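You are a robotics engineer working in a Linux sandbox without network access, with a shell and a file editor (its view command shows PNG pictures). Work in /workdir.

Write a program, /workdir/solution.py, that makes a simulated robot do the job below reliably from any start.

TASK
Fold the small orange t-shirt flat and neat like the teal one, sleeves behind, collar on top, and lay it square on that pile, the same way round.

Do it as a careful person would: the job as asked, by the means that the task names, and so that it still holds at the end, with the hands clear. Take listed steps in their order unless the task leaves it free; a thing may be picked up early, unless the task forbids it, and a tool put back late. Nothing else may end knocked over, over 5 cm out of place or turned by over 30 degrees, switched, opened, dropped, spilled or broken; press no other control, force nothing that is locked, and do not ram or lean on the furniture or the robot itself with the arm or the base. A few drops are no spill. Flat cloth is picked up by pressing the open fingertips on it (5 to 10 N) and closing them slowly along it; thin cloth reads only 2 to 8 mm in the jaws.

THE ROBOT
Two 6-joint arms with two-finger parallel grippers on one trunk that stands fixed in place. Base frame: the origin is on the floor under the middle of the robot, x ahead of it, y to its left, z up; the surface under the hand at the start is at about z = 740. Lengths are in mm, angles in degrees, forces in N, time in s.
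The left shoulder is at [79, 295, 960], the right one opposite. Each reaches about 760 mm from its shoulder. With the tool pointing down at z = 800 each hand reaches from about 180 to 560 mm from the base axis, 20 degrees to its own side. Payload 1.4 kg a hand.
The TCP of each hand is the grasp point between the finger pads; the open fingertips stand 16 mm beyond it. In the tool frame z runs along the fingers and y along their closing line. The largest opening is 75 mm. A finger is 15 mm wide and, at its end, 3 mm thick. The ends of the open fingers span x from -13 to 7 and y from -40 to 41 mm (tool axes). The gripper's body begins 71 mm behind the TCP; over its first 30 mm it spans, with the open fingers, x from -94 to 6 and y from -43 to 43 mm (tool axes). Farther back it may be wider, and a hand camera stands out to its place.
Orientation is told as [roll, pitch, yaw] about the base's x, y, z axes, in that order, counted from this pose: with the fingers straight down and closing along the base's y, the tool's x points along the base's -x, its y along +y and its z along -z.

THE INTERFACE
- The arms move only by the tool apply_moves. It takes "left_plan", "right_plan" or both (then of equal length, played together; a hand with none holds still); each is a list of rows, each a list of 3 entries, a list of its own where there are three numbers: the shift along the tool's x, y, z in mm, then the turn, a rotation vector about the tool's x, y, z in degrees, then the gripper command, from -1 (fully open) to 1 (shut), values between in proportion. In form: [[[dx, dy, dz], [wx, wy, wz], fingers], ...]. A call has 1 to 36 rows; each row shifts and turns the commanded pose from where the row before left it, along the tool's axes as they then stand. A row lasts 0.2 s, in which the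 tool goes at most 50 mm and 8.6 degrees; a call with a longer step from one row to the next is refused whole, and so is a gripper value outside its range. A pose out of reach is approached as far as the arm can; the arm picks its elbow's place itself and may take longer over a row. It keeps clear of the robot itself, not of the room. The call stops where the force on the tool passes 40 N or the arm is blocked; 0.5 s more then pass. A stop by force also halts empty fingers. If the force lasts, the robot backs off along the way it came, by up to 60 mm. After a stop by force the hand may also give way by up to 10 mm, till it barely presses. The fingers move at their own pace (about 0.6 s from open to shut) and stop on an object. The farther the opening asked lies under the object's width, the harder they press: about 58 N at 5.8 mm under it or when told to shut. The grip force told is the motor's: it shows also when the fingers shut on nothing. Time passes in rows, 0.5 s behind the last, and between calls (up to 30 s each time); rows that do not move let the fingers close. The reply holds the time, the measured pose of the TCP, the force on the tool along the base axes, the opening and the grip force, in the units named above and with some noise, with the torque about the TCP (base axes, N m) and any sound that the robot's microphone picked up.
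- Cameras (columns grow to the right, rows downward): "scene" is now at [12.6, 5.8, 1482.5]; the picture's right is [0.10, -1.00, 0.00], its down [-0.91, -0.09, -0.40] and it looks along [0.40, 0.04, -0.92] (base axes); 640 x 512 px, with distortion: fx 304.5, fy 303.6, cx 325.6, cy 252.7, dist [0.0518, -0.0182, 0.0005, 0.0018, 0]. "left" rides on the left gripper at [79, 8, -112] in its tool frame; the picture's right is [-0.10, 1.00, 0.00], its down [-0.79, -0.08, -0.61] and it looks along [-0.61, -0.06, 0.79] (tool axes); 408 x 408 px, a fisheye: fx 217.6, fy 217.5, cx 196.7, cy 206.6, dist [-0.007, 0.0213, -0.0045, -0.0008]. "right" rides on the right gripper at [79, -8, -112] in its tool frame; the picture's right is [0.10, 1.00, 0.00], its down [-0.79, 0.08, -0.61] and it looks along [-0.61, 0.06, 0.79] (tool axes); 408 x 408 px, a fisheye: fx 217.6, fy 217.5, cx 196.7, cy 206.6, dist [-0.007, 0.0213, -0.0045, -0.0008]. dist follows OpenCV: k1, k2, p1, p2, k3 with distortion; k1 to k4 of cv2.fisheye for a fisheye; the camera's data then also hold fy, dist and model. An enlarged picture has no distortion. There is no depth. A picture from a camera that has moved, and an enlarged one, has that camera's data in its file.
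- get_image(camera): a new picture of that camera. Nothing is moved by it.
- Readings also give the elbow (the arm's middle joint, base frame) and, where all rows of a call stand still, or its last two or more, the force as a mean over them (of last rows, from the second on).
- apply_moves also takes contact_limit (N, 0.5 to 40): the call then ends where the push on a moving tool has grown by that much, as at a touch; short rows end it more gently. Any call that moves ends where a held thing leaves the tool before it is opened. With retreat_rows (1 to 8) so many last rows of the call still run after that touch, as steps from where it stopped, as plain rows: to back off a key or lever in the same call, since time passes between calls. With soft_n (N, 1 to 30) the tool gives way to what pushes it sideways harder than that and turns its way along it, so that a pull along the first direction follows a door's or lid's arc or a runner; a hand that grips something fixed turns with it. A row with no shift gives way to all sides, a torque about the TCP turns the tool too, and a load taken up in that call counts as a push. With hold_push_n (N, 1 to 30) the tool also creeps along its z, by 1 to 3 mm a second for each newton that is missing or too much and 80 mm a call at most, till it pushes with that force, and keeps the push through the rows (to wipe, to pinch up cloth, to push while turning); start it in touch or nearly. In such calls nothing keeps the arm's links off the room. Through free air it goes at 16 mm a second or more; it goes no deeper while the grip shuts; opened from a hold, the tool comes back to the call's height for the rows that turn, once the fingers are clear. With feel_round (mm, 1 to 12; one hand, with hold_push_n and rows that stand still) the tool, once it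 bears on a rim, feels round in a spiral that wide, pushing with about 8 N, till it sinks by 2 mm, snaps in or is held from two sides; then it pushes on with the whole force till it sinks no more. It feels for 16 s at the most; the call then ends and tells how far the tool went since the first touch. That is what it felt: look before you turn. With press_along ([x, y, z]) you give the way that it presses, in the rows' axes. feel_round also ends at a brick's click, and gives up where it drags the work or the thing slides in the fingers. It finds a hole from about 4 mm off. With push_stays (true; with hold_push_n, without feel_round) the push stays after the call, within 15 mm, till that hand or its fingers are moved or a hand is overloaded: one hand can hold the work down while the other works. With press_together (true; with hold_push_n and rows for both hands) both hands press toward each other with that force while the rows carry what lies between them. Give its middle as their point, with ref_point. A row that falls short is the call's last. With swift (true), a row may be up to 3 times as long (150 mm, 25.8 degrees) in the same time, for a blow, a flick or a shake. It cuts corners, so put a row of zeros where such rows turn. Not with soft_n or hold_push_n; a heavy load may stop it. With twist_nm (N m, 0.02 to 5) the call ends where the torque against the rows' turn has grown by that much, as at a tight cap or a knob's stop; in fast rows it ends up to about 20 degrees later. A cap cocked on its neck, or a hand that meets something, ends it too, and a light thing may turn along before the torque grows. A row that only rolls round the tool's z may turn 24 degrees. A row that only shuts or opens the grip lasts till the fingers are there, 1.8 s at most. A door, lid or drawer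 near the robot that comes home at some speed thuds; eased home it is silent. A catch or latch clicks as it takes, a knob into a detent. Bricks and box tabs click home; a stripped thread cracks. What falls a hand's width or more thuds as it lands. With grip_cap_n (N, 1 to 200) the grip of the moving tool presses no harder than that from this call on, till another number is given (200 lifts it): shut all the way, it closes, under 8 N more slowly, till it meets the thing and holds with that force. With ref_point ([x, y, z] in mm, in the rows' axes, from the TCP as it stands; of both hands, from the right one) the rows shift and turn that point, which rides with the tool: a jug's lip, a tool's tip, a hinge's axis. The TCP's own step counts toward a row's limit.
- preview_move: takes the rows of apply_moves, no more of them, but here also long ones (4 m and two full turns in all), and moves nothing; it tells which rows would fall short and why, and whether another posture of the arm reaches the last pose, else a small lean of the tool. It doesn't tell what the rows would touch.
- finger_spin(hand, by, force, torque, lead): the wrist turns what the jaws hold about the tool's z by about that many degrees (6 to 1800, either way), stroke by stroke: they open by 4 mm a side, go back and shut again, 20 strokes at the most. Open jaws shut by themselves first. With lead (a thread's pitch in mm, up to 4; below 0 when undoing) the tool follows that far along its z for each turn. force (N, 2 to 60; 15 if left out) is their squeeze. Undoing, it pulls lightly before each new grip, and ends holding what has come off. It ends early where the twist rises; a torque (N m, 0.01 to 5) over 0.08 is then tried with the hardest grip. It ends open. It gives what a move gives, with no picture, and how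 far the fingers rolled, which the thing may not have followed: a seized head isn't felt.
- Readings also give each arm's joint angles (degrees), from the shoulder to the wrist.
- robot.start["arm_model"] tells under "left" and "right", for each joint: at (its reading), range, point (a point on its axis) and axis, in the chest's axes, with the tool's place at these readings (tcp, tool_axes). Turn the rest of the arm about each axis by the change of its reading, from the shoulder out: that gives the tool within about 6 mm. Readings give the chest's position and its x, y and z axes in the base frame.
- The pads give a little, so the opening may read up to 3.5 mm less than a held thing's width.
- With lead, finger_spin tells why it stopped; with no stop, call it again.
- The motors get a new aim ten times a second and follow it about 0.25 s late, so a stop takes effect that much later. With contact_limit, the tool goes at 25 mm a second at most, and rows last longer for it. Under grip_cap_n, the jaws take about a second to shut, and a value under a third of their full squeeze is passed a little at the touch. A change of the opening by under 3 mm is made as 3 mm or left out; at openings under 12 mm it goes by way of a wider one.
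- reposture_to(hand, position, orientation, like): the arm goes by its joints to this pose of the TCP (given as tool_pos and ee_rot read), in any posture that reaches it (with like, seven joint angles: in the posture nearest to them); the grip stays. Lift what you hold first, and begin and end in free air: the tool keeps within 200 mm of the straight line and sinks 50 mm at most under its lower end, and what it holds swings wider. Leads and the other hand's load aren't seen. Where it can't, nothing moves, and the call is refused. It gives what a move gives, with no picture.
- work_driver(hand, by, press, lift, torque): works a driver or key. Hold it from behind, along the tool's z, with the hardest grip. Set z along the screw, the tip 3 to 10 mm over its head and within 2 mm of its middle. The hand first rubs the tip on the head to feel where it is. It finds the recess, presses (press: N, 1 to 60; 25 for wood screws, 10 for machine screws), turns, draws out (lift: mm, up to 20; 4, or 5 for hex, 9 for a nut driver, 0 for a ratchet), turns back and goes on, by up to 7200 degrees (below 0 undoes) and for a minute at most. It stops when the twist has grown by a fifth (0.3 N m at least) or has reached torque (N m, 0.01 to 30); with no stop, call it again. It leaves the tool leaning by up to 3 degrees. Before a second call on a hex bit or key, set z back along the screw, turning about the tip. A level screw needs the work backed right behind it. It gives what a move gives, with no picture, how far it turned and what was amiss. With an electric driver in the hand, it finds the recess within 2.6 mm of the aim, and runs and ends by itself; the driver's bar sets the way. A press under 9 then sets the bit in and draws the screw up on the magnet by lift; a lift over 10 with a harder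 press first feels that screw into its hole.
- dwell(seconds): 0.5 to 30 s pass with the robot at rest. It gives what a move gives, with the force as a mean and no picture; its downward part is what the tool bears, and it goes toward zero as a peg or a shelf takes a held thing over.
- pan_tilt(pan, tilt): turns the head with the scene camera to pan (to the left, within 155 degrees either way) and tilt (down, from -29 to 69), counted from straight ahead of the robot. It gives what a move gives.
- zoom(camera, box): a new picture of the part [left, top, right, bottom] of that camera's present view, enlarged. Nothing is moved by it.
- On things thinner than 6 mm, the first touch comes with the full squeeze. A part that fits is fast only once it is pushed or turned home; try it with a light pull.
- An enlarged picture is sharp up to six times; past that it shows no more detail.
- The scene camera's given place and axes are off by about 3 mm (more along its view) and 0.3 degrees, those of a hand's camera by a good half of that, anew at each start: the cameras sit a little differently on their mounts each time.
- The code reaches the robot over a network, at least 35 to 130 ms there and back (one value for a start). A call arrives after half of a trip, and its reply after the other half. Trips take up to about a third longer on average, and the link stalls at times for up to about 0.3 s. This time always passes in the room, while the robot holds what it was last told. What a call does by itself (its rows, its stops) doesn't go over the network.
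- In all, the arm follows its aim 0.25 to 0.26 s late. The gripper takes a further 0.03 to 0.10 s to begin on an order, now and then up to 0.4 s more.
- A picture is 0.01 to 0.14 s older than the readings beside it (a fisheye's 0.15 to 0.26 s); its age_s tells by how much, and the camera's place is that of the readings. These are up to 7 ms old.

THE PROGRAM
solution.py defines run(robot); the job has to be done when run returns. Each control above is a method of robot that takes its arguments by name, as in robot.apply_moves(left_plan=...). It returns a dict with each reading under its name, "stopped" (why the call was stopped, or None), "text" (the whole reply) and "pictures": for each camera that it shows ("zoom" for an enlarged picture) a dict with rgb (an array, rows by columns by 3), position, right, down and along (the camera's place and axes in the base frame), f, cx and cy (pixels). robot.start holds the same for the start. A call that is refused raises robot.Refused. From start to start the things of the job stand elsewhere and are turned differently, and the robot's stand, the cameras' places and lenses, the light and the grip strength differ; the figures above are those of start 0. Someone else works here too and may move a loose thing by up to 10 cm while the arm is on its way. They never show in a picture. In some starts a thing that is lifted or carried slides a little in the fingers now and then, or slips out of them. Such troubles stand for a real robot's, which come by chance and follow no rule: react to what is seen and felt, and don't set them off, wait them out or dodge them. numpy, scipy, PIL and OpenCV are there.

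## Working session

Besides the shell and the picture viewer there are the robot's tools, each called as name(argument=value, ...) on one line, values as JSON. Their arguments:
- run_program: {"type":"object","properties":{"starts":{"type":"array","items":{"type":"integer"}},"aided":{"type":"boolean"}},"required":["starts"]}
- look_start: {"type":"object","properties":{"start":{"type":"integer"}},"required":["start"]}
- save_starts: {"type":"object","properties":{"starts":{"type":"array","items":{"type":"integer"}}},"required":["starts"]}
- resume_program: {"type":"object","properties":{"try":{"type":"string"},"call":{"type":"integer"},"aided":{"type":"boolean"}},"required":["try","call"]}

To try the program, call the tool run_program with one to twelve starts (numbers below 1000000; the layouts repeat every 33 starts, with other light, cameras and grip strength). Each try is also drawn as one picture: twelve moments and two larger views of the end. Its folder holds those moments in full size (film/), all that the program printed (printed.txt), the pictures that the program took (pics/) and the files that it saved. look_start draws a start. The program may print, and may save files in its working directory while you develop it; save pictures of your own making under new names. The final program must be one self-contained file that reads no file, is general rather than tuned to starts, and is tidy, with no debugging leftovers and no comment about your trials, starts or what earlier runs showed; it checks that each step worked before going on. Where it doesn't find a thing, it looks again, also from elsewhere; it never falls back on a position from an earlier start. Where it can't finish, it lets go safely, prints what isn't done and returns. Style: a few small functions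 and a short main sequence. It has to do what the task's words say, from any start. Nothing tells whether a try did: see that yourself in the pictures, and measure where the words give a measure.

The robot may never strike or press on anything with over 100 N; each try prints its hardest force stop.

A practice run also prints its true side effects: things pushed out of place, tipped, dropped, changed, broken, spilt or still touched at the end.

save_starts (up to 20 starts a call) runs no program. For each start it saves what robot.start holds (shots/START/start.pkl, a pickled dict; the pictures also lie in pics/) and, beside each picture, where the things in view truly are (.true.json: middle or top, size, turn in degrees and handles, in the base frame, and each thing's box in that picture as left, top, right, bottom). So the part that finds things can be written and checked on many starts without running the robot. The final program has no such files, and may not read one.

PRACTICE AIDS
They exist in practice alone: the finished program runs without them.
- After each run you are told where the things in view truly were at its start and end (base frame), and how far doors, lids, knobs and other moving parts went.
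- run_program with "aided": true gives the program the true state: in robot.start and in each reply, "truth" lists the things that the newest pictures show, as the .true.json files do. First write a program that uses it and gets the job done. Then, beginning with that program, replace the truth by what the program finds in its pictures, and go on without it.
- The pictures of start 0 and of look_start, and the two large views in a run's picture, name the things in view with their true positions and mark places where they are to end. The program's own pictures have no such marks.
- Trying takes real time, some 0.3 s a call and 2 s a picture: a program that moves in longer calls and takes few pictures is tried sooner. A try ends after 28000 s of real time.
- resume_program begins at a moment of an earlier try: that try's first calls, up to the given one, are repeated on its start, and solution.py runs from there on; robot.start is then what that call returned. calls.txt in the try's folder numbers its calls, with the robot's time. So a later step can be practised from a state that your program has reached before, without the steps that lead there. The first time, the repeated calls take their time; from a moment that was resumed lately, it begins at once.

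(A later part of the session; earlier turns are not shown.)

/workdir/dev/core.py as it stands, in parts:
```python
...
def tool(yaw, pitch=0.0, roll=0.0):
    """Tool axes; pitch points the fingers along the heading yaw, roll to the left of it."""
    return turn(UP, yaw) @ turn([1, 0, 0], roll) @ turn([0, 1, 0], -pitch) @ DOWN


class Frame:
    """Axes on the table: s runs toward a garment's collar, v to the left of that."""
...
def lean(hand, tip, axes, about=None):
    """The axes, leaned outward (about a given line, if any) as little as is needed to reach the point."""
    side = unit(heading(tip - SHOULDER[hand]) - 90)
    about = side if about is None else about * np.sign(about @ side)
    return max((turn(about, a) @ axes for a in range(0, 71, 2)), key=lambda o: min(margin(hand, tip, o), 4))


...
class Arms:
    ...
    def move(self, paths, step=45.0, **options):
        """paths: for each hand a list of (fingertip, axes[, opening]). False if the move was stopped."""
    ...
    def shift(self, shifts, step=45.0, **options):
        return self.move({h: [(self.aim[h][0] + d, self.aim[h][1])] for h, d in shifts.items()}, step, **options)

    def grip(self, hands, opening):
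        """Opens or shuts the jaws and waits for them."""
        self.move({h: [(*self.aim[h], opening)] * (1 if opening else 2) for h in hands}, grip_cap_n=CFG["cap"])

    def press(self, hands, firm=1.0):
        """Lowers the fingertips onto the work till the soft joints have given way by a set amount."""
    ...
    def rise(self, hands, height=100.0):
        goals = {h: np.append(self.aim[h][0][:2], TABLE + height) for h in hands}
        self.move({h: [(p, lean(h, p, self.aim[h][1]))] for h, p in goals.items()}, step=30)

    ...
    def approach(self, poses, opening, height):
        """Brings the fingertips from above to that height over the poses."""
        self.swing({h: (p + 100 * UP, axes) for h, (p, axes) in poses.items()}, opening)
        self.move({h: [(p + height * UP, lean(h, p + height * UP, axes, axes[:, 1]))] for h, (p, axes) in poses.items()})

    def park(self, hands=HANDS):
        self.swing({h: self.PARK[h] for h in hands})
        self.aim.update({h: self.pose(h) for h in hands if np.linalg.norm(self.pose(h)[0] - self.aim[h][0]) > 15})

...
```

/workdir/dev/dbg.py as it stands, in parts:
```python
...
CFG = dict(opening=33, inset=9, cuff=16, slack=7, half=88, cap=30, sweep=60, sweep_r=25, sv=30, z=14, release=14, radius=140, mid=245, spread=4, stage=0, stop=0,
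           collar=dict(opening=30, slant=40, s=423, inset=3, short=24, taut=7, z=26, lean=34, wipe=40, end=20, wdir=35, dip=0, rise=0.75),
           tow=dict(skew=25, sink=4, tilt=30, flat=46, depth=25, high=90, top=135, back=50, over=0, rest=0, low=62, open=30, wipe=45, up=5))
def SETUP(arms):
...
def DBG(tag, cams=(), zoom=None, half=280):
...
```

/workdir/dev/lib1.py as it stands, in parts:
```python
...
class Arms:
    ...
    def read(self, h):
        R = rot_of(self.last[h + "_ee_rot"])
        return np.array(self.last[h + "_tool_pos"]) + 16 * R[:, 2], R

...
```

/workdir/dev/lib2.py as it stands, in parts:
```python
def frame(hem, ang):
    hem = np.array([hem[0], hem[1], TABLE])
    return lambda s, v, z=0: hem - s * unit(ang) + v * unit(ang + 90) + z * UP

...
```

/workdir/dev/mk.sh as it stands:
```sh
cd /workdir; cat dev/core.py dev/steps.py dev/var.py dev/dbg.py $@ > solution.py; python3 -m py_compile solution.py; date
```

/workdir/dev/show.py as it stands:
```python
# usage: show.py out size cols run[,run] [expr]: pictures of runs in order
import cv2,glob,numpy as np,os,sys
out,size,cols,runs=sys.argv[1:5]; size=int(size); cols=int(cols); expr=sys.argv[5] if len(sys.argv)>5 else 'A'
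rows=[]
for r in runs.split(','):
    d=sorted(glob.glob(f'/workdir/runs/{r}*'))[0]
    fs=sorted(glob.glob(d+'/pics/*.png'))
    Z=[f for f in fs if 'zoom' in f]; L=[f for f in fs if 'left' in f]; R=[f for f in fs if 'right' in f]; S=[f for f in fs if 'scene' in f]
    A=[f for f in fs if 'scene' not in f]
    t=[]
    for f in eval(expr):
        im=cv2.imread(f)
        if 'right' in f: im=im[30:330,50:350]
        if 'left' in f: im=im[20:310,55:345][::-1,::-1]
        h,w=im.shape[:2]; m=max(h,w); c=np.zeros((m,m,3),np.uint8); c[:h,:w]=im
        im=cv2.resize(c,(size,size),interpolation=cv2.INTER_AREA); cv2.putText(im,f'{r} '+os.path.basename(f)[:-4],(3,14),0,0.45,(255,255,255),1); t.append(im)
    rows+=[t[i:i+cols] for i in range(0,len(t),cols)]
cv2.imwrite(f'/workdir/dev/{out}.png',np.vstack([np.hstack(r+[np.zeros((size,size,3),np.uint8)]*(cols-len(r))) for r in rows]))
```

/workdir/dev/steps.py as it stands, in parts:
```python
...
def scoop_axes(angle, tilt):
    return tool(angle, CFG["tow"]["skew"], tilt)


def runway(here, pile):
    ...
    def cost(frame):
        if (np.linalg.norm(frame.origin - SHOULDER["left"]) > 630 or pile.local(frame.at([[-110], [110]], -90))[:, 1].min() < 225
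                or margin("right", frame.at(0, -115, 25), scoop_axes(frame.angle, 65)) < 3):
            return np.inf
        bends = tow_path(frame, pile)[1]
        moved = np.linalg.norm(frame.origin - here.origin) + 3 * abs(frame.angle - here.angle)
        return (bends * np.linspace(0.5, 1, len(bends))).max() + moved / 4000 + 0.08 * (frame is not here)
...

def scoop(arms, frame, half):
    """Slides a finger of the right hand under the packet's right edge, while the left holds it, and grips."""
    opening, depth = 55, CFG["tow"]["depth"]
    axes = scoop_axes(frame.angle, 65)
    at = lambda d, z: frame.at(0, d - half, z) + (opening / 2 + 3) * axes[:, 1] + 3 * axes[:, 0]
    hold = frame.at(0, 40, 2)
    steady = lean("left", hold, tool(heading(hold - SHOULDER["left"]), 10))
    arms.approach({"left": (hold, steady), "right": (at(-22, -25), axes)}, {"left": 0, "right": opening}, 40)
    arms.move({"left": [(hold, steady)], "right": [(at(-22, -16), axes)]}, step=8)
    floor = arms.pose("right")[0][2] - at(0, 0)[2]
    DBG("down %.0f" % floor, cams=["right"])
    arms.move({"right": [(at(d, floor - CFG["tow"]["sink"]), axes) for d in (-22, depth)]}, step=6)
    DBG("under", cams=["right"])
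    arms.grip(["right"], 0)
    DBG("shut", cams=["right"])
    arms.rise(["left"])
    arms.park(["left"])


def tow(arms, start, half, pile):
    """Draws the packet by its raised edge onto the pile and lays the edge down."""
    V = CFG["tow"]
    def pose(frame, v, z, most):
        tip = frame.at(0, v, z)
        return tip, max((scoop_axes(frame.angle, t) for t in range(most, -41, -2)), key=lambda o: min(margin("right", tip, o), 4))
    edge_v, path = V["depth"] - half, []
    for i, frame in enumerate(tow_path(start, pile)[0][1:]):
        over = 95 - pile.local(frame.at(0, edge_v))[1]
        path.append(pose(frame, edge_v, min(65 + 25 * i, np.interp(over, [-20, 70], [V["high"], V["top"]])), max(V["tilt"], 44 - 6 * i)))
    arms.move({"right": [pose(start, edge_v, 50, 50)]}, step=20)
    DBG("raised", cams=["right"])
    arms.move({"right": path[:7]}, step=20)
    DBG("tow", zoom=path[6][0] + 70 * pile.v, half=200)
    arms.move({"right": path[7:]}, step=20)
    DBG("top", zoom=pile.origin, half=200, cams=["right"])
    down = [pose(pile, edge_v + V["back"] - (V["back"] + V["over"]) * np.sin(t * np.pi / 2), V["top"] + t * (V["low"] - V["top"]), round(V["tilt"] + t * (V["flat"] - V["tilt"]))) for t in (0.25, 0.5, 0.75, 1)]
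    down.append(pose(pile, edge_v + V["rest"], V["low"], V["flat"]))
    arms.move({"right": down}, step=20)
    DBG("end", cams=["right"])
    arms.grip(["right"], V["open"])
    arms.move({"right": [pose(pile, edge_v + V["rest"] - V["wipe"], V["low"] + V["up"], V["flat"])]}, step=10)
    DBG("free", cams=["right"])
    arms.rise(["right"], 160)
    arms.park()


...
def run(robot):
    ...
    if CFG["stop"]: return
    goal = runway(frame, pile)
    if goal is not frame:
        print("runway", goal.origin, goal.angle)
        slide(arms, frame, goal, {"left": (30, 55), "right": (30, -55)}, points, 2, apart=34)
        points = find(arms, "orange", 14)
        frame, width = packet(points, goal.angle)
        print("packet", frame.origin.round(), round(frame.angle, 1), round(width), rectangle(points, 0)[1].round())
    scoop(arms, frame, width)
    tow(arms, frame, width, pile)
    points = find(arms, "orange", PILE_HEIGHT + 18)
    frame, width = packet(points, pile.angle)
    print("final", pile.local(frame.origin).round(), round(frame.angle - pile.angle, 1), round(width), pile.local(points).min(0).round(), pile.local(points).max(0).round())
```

```bash
cd /workdir/dev; cat ../runs/032_start14/log.txt | cut -c1-220; python3 show.py a 400 4 032_start14 "A[2:10]"
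```

```text
{'stage': 3, 'tow': {'open': 40, 'wipe': 35, 'up': 12}}
pile [ 443. -492.  740.] -22.1 [223. 187.]
packet [563.   1. 740.] -3.9 90 [230. 188.]
down 5 t=187/852 | l [568  41 755] e[ 2  0 13] F[ 2 -1  1] w0.0 | r [ 552 -104  772] e[-1 -7 21] F[-5 -3  7] w54.6
  stopped: stopped in row 10 (right hand): the force on the tool passed its limit at 40 N (the readings are from after the stop); t []
under t=190/876 | l [567  40 755] e[ 2  0 13] F[0 0 1] w0.0 | r [565 -91 776] e[0 0 0] F[ 0  0 -1] w54.9
shut t=192/900 | l [567  40 755] e[ 2  0 13] F[0 0 0] w0.0 | r [565 -92 775] e[0 0 0] F[0 0 0] w0.0
raised t=198/921 | r [554 -65 779] e[ -4  -2 -11] F[-1  0 -1] w0.0
tow t=202/937 | r [ 536 -292  823] e[ 0  3 -7] F[ 3  0 -1] w0.0
top t=206/943 | r [ 442 -508  869] e[-2  0 -6] F[1 1 0] w0.0
end t=208/949 | r [ 424 -553  804] e[-1  1  2] F[-1  2  2] w0.0
free t=210/953 | r [ 411 -586  817] e[-1  1  3] F[-2  4  1] w40.2
final [-133.  483.] 18.1 85 [-246.  383.] [-10. 594.]
```

View /workdir/dev/a.png

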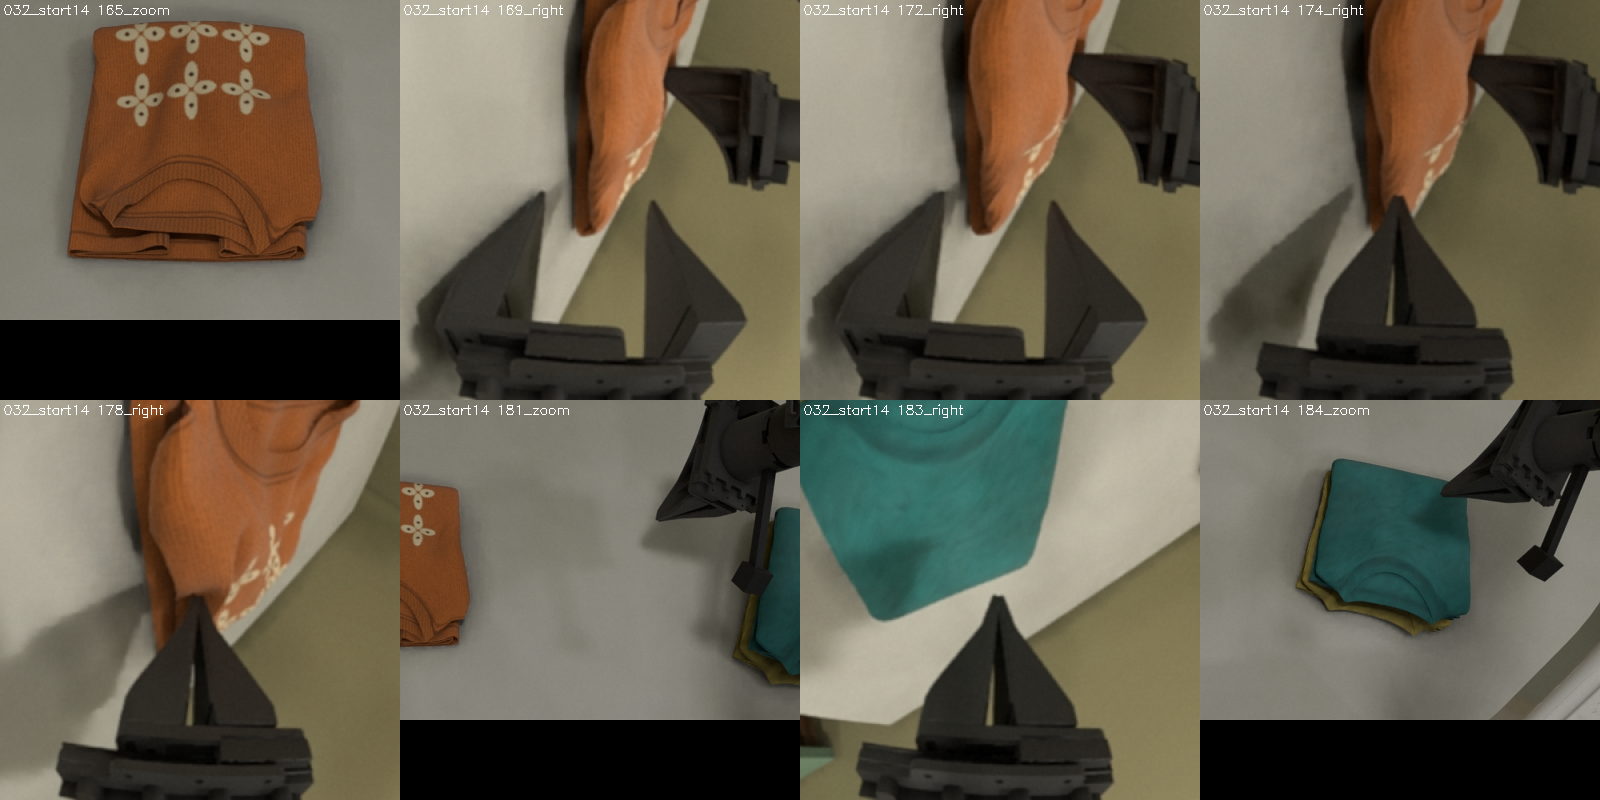

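```bash
cd /workdir; python3 - <<'E'
s=open('dev/steps.py').read()
a=s.index('def scoop(arms'); b=s.index('def tow(arms')
s=s[:a]+'''def scoop(arms, frame, half):
    """Rests a finger of the right hand on the table, pushes the packet's edge over it with the left, and grips."""
    V = CFG["tow"]
    if V["mode"] == "pinch":
        opening = V["jaw"]
        axes = scoop_axes(frame.angle, V["roll"])
        spot = frame.at(0, opening / 2 - V["out"] - half, 5) + 3 * axes[:, 0]
        arms.approach({"right": (spot, axes)}, opening, 30)
        arms.shift({"right": (spot - arms.pose("right")[0]) * [1, 1, 0]})
        arms.press(["right"])
        DBG("down", cams=["right"])
        arms.grip(["right"], 0)
        DBG("shut", cams=["right"])
        return frame
    opening, gap = 55, 14
    axes = scoop_axes(frame.angle, 48)
    at = lambda z: frame.at(0, -gap - half, z) + (opening / 2 + 3) * axes[:, 1] + 3 * axes[:, 0]
    hold = frame.at(0, V["hold"])
    steady = lean("left", hold, tool(frame.angle - 90, 20))
    arms.approach({"left": (hold, steady), "right": (at(-15), axes)}, {"left": 0, "right": opening}, 40)
    arms.move({"left": [(hold, steady)], "right": [(at(-14), axes)]}, step=8)
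    arms.press(["left"], 0.7)
    DBG("down", cams=["right"])
    arms.shift({"left": -(gap + V["depth"] + 4) * frame.v}, step=8)
    DBG("under", cams=["right"])
    arms.shift({"right": arms.pose("right")[0] - arms.aim["right"][0]})
    arms.grip(["right"], 0)
    DBG("shut", cams=["right"])
    arms.rise(["left"])
    arms.park(["left"])
    return Frame(frame.at(0, -gap - V["depth"]), frame.angle)


'''+s[b:]
s=s.replace("    scoop(arms, frame, width)\n","    frame = scoop(arms, frame, width)\n").replace("scoop_axes(frame.angle, 65)) < 3","scoop_axes(frame.angle, 48)) < 3")
s=s.replace('pose(start, edge_v, 50, 50)','pose(start, edge_v, 50, V["first"])').replace('max(V["tilt"], 44 - 6 * i)','max(V["tilt"], V["first"] - 6 * i)')
open('dev/steps.py','w').write(s)
d=open('dev/dbg.py').read()
d=d.replace("tow=dict(skew=25,","tow=dict(mode='feed', hold=10, first=44, jaw=48, out=10, roll=14, skew=25,")
open('dev/dbg.py','w').write(d)
E
cat > dev/var.py <<'E'
VAR = {"run33": dict(stage=3, tow=dict(open=40, wipe=35, up=12)), "run34": dict(stage=3, tow=dict(mode="pinch", first=20, tilt=20, flat=30, open=40, wipe=40, up=5))}
E
bash dev/mk.sh
```

```text
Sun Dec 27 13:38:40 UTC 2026
```

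resume_program(try="031_start14", call=130)

```text
start 14: the program ran to its end; ended at 216 s after 37 calls; force stops 0; side effects: none; picture: runs/033_start14/film.png
truly, at the start (base frame, mm): small orange t-shirt middle [447.0, -19.0, 742.0], its own corners (two of the hem, then the upper outer ends) [[712.0, 86.0, 742.0], [631.0, -237.0, 742.0], [274.0, -235.0, 743.0], [398.0, 254.0, 743.0]], the middle of its top edge [250.0, 31.0, 742.0], 100% lying open; folded teal t-shirt middle [444.0, -491.0, 771.0], turned 67.0 degrees; folded yellow t-shirt middle [439.0, -484.0, 750.0], turned 65.0 degrees
truly, at the end (base frame, mm): small orange t-shirt middle [472.0, -447.0, 788.0], its own corners (two of the hem, then the upper outer ends) [[410.0, -325.0, 755.0], [472.0, -307.0, 759.0], [411.0, -467.0, 798.0], [450.0, -474.0, 791.0]], the middle of its top edge [397.0, -440.0, 783.0], 32% lying open; folded teal t-shirt middle [444.0, -491.0, 771.0], turned 67.0 degrees; folded yellow t-shirt middle [439.0, -484.0, 750.0], turned 65.0 degrees
```

resume_program(try="031_start14", call=130)

```text
start 14: the program ran to its end; ended at 209 s after 33 calls; force stops 0; side effects: none; picture: runs/034_start14/film.png
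truly, at the start (base frame, mm): small orange t-shirt middle [447.0, -19.0, 742.0], its own corners (two of the hem, then the upper outer ends) [[712.0, 86.0, 742.0], [631.0, -237.0, 742.0], [274.0, -235.0, 743.0], [398.0, 254.0, 743.0]], the middle of its top edge [250.0, 31.0, 742.0], 100% lying open; folded teal t-shirt middle [444.0, -491.0, 771.0], turned 67.0 degrees; folded yellow t-shirt middle [439.0, -484.0, 750.0], turned 65.0 degrees
truly, at the end (base frame, mm): small orange t-shirt middle [469.0, -431.0, 786.0], its own corners (two of the hem, then the upper outer ends) [[403.0, -304.0, 755.0], [474.0, -286.0, 759.0], [420.0, -434.0, 782.0], [450.0, -453.0, 799.0]], the middle of its top edge [371.0, -445.0, 783.0], 34% lying open; folded teal t-shirt middle [444.0, -491.0, 771.0], turned 67.0 degrees; folded yellow t-shirt middle [439.0, -484.0, 750.0], turned 65.0 degrees
```

```bash
cd /workdir/dev; cat ../runs/03[34]_start14/log.txt | cut -c1-220; python3 show.py a 380 5 033_start14,034_start14 "A[3:]"
```

```text
{'stage': 3, 'tow': {'open': 40, 'wipe': 35, 'up': 12}}
pile [ 443. -492.  740.] -22.1 [223. 187.]
packet [563.   1. 740.] -3.9 90 [230. 188.]
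down t=188/37 | l [568  10 753] e[ 4 -1 15] F[-3  1  2] w0.0 | r [556 -88 768] e[ 1 -7 21] F[-5 -4  8] w54.9
  !! margin left [561. -32. 738.] 514.0 [ 82.  24.  55. -17. -61.]
under t=190/55 | l [570 -29 754] e[ 9  3 16] F[-3  3  2] w0.0 | r [556 -88 768] e[ 1 -7 21] F[-6 -2  8] w54.9
shut t=194/91 | l [570 -30 755] e[ 9  3 17] F[-2  2  2] w0.0 | r [555 -95 764] e[-1 -7 -5] F[1 1 1] w3.8
raised t=200/147 | r [ 549 -110  779] e[ -7  -7 -11] F[ 0  1 -1] w3.8
tow t=204/174 | r [ 531 -319  822] e[-1 -5 -8] F[ 1  0 -1] w3.8
top t=207/202 | r [ 444 -512  871] e[ 0 -4 -4] F[1 1 0] w3.8
end t=210/226 | r [ 426 -560  809] e[ 1 -6  7] F[-1  4  1] w3.8
free t=212/245 | r [ 409 -594  822] e[-2 -7  8] F[0 1 1] w39.9
final [ 8. 29.] -56.4 103 [-155.  -94.] [129. 233.]
{'stage': 3, 'tow': {'mode': 'pinch', 'first': 20, 'tilt': 20, 'flat': 30, 'open': 40, 'wipe': 40, 'up': 5}}
pile [ 443. -492.  740.] -22.1 [223. 187.]
packet [563.   1. 740.] -3.9 90 [230. 188.]
down t=188/50 | r [559 -76 752] e[ 4 -7 19] F[-2 -2  8] w48.6
shut t=191/96 | r [569 -67 755] e[14  2 22] F[-1  0  5] w3.8
raised t=193/114 | r [560 -70 781] e[ 2 -7 -9] F[ 3  1 -1] w3.8
tow t=196/158 | r [ 535 -302  823] e[-1 -7 -7] F[ 0 -1  0] w3.8
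top t=200/191 | r [ 441 -510  871] e[-3 -2 -4] F[-1  0  0] w3.8
end t=202/214 | r [ 422 -557  808] e[-4 -2  6] F[-1  2  0] w3.8
free t=205/234 | r [ 408 -598  814] e[-2 -6  7] F[1 3 1] w39.5
final [-27.  92.] 59.5 128 [-164.  -90.] [114. 252.]
```

View /workdir/dev/a.png

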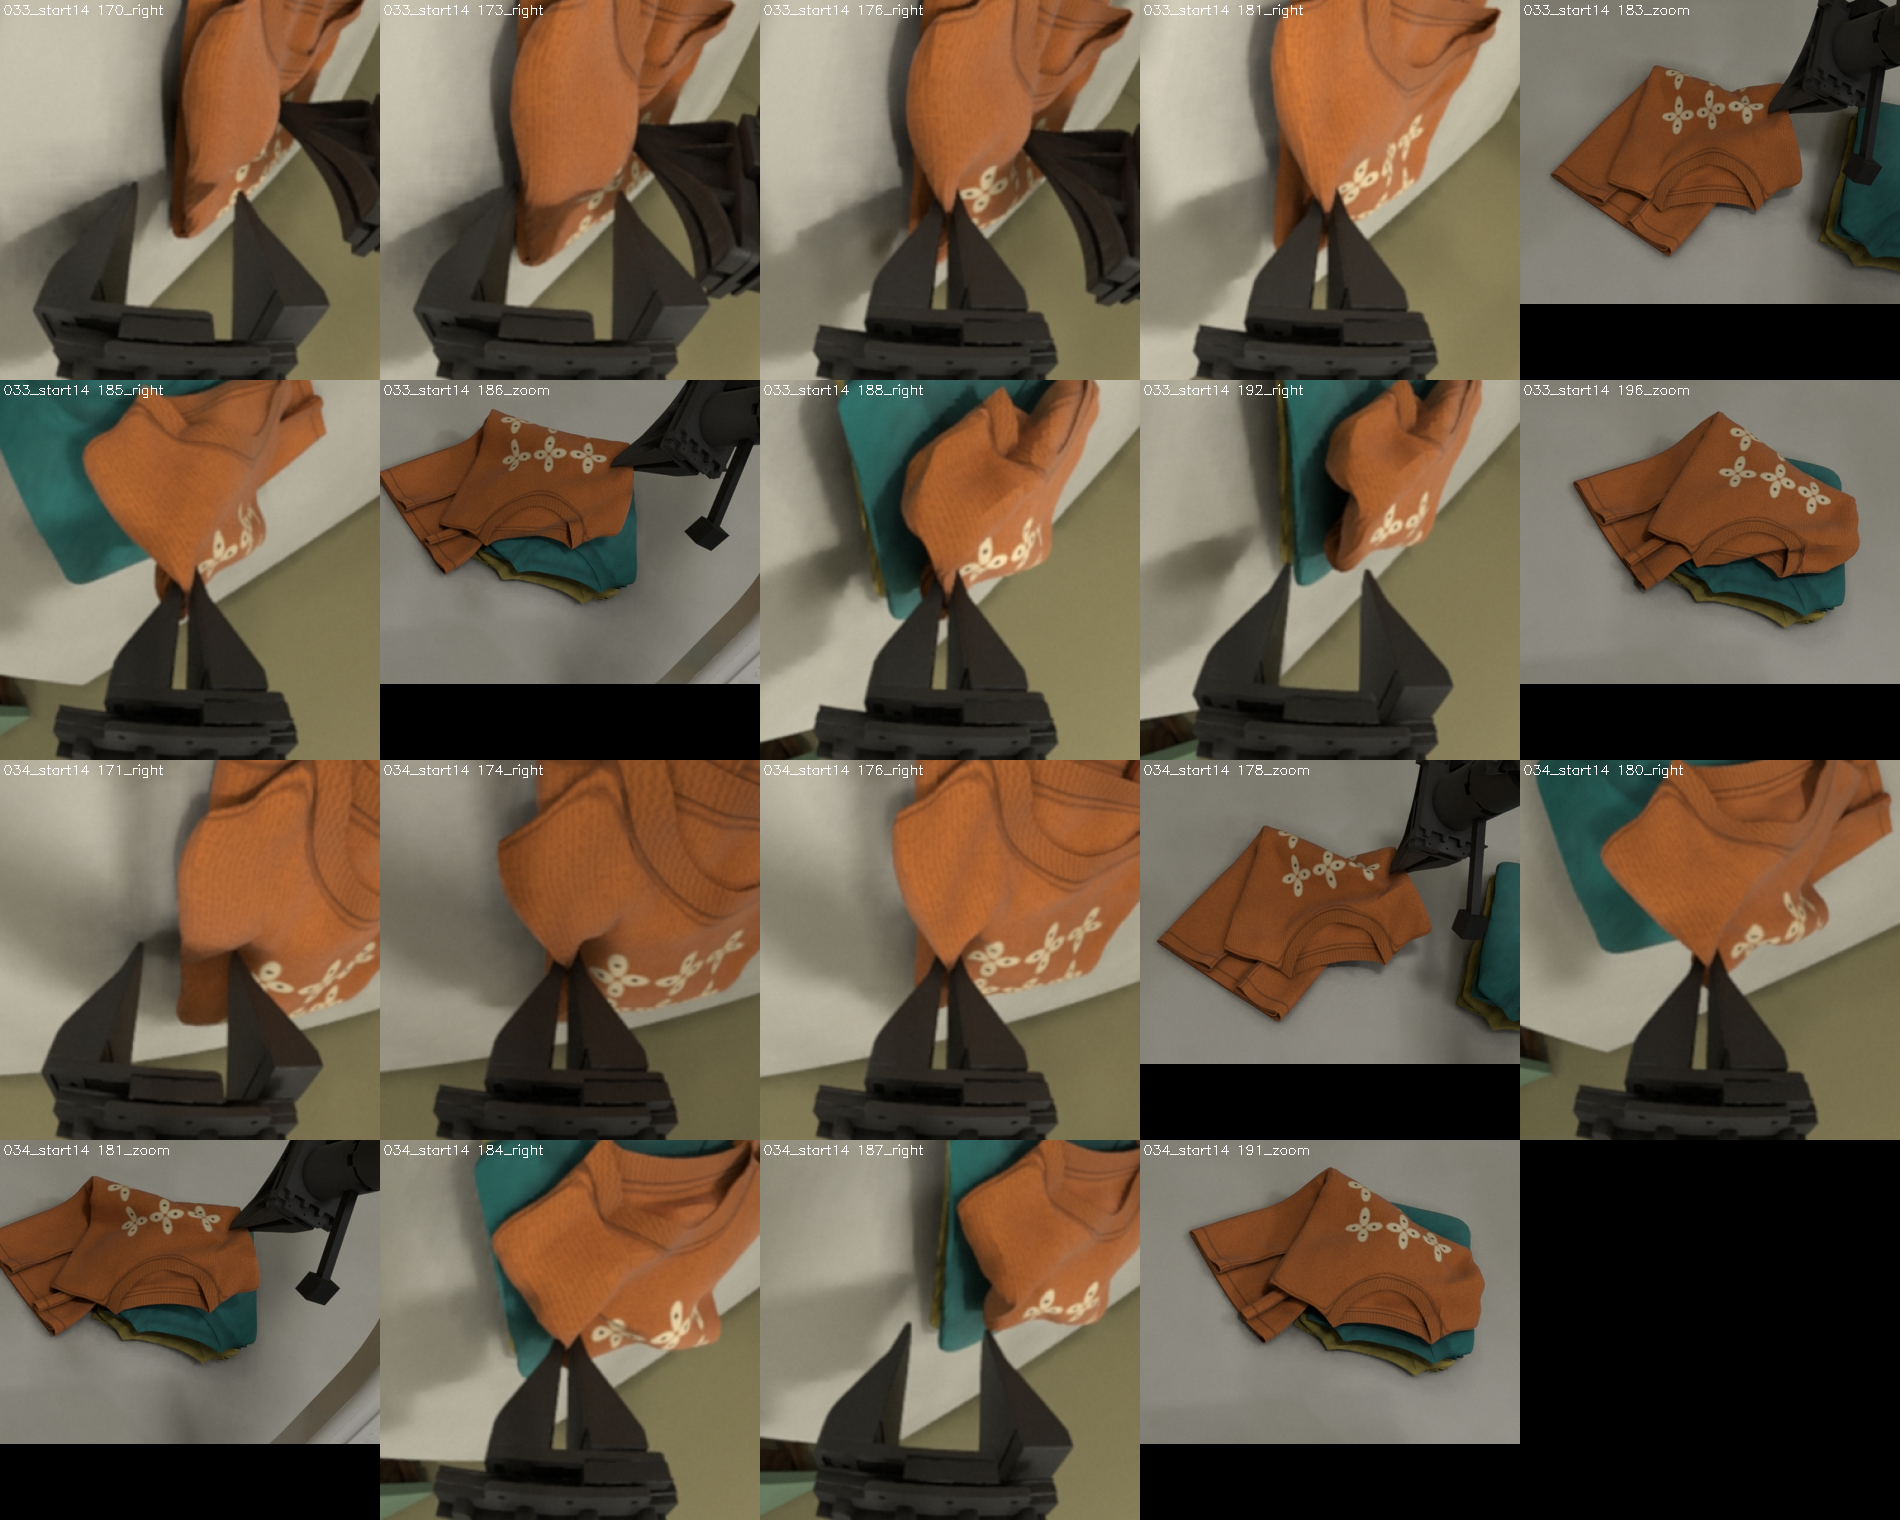

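```bash
cd /workdir; python3 - <<'E'
s=open('dev/steps.py').read()
s=s.replace("opening, gap = 55, 14","opening, gap = V['jaw'], 10")
s=s.replace('''    arms.shift({"left": -(gap + V["depth"] + 4) * frame.v}, step=8)
''','''    push = gap + V["depth"] - (arms.pose("right")[0] - at(0)) @ frame.v
    p = arms.aim["left"][0] - (push + 4) * frame.v
    arms.move({"left": [(p, lean("left", p, steady))]}, step=8)
''').replace('frame.at(0, -gap - V["depth"]), frame.angle)','frame.at(0, -push), frame.angle)')
open('dev/steps.py','w').write(s)
E
cat > dev/var.py <<'E'
VAR = {"run35": dict(stage=3, tow=dict(jaw=55, depth=42, hold=15, open=40, wipe=50, up=22, top=125))}
E
bash dev/mk.sh
```

```text
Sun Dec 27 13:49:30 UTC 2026
```

resume_program(try="031_start14", call=130)

```text
start 14: the program ran to its end; ended at 217 s after 37 calls; force stops 0; side effects: none; picture: runs/035_start14/film.png
truly, at the start (base frame, mm): small orange t-shirt middle [447.0, -19.0, 742.0], its own corners (two of the hem, then the upper outer ends) [[712.0, 86.0, 742.0], [631.0, -237.0, 742.0], [274.0, -235.0, 743.0], [398.0, 254.0, 743.0]], the middle of its top edge [250.0, 31.0, 742.0], 100% lying open; folded teal t-shirt middle [444.0, -491.0, 771.0], turned 67.0 degrees; folded yellow t-shirt middle [439.0, -484.0, 750.0], turned 65.0 degrees
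truly, at the end (base frame, mm): small orange t-shirt middle [456.0, -493.0, 798.0], its own corners (two of the hem, then the upper outer ends) [[377.0, -448.0, 787.0], [375.0, -418.0, 797.0], [427.0, -535.0, 811.0], [468.0, -545.0, 802.0]], the middle of its top edge [370.0, -446.0, 800.0], 25% lying open; folded teal t-shirt middle [444.0, -491.0, 771.0], turned 67.0 degrees; folded yellow t-shirt middle [439.0, -484.0, 750.0], turned 65.0 degrees
```

```bash
cd /workdir/dev; cat ../runs/035_start14/log.txt | cut -c1-220; python3 show.py a 380 5 035_start14 "A[3:]"
```

```text
{'stage': 3, 'tow': {'jaw': 55, 'depth': 42, 'hold': 15, 'open': 40, 'wipe': 50, 'up': 22, 'top': 125}}
pile [ 443. -492.  740.] -22.1 [223. 187.]
packet [563.   1. 740.] -3.9 90 [230. 188.]
down t=188/38 | l [566  15 754] e[ 2 -1 16] F[-3  1  2] w0.0 | r [557 -84 769] e[ 2 -7 21] F[-6 -4  7] w54.9
under t=190/61 | l [569 -44 755] e[ 9  3 17] F[1 0 2] w0.0 | r [557 -84 769] e[ 2 -7 21] F[-4 -2  7] w54.9
shut t=194/110 | l [569 -45 755] e[ 9  2 17] F[1 0 2] w0.0 | r [557 -91 765] e[ 0 -7 -3] F[1 1 0] w9.8
raised t=201/196 | r [ 553 -113  781] e[-3 -7 -9] F[2 0 0] w9.4
tow t=204/244 | r [ 531 -313  822] e[ 0 -6 -8] F[ 4  0 -2] w9.4
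top t=208/329 | r [ 449 -496  861] e[-1 -3 -4] F[ 2 -2  0] w9.4
end t=210/374 | r [ 431 -545  810] e[-1 -6  8] F[-1  3  1] w9.1
free t=213/410 | r [ 408 -591  831] e[-5 -5  7] F[-2  3  1] w40.2
final [-1.  6.] -10.3 100 [-115.  -98.] [115. 124.]
```

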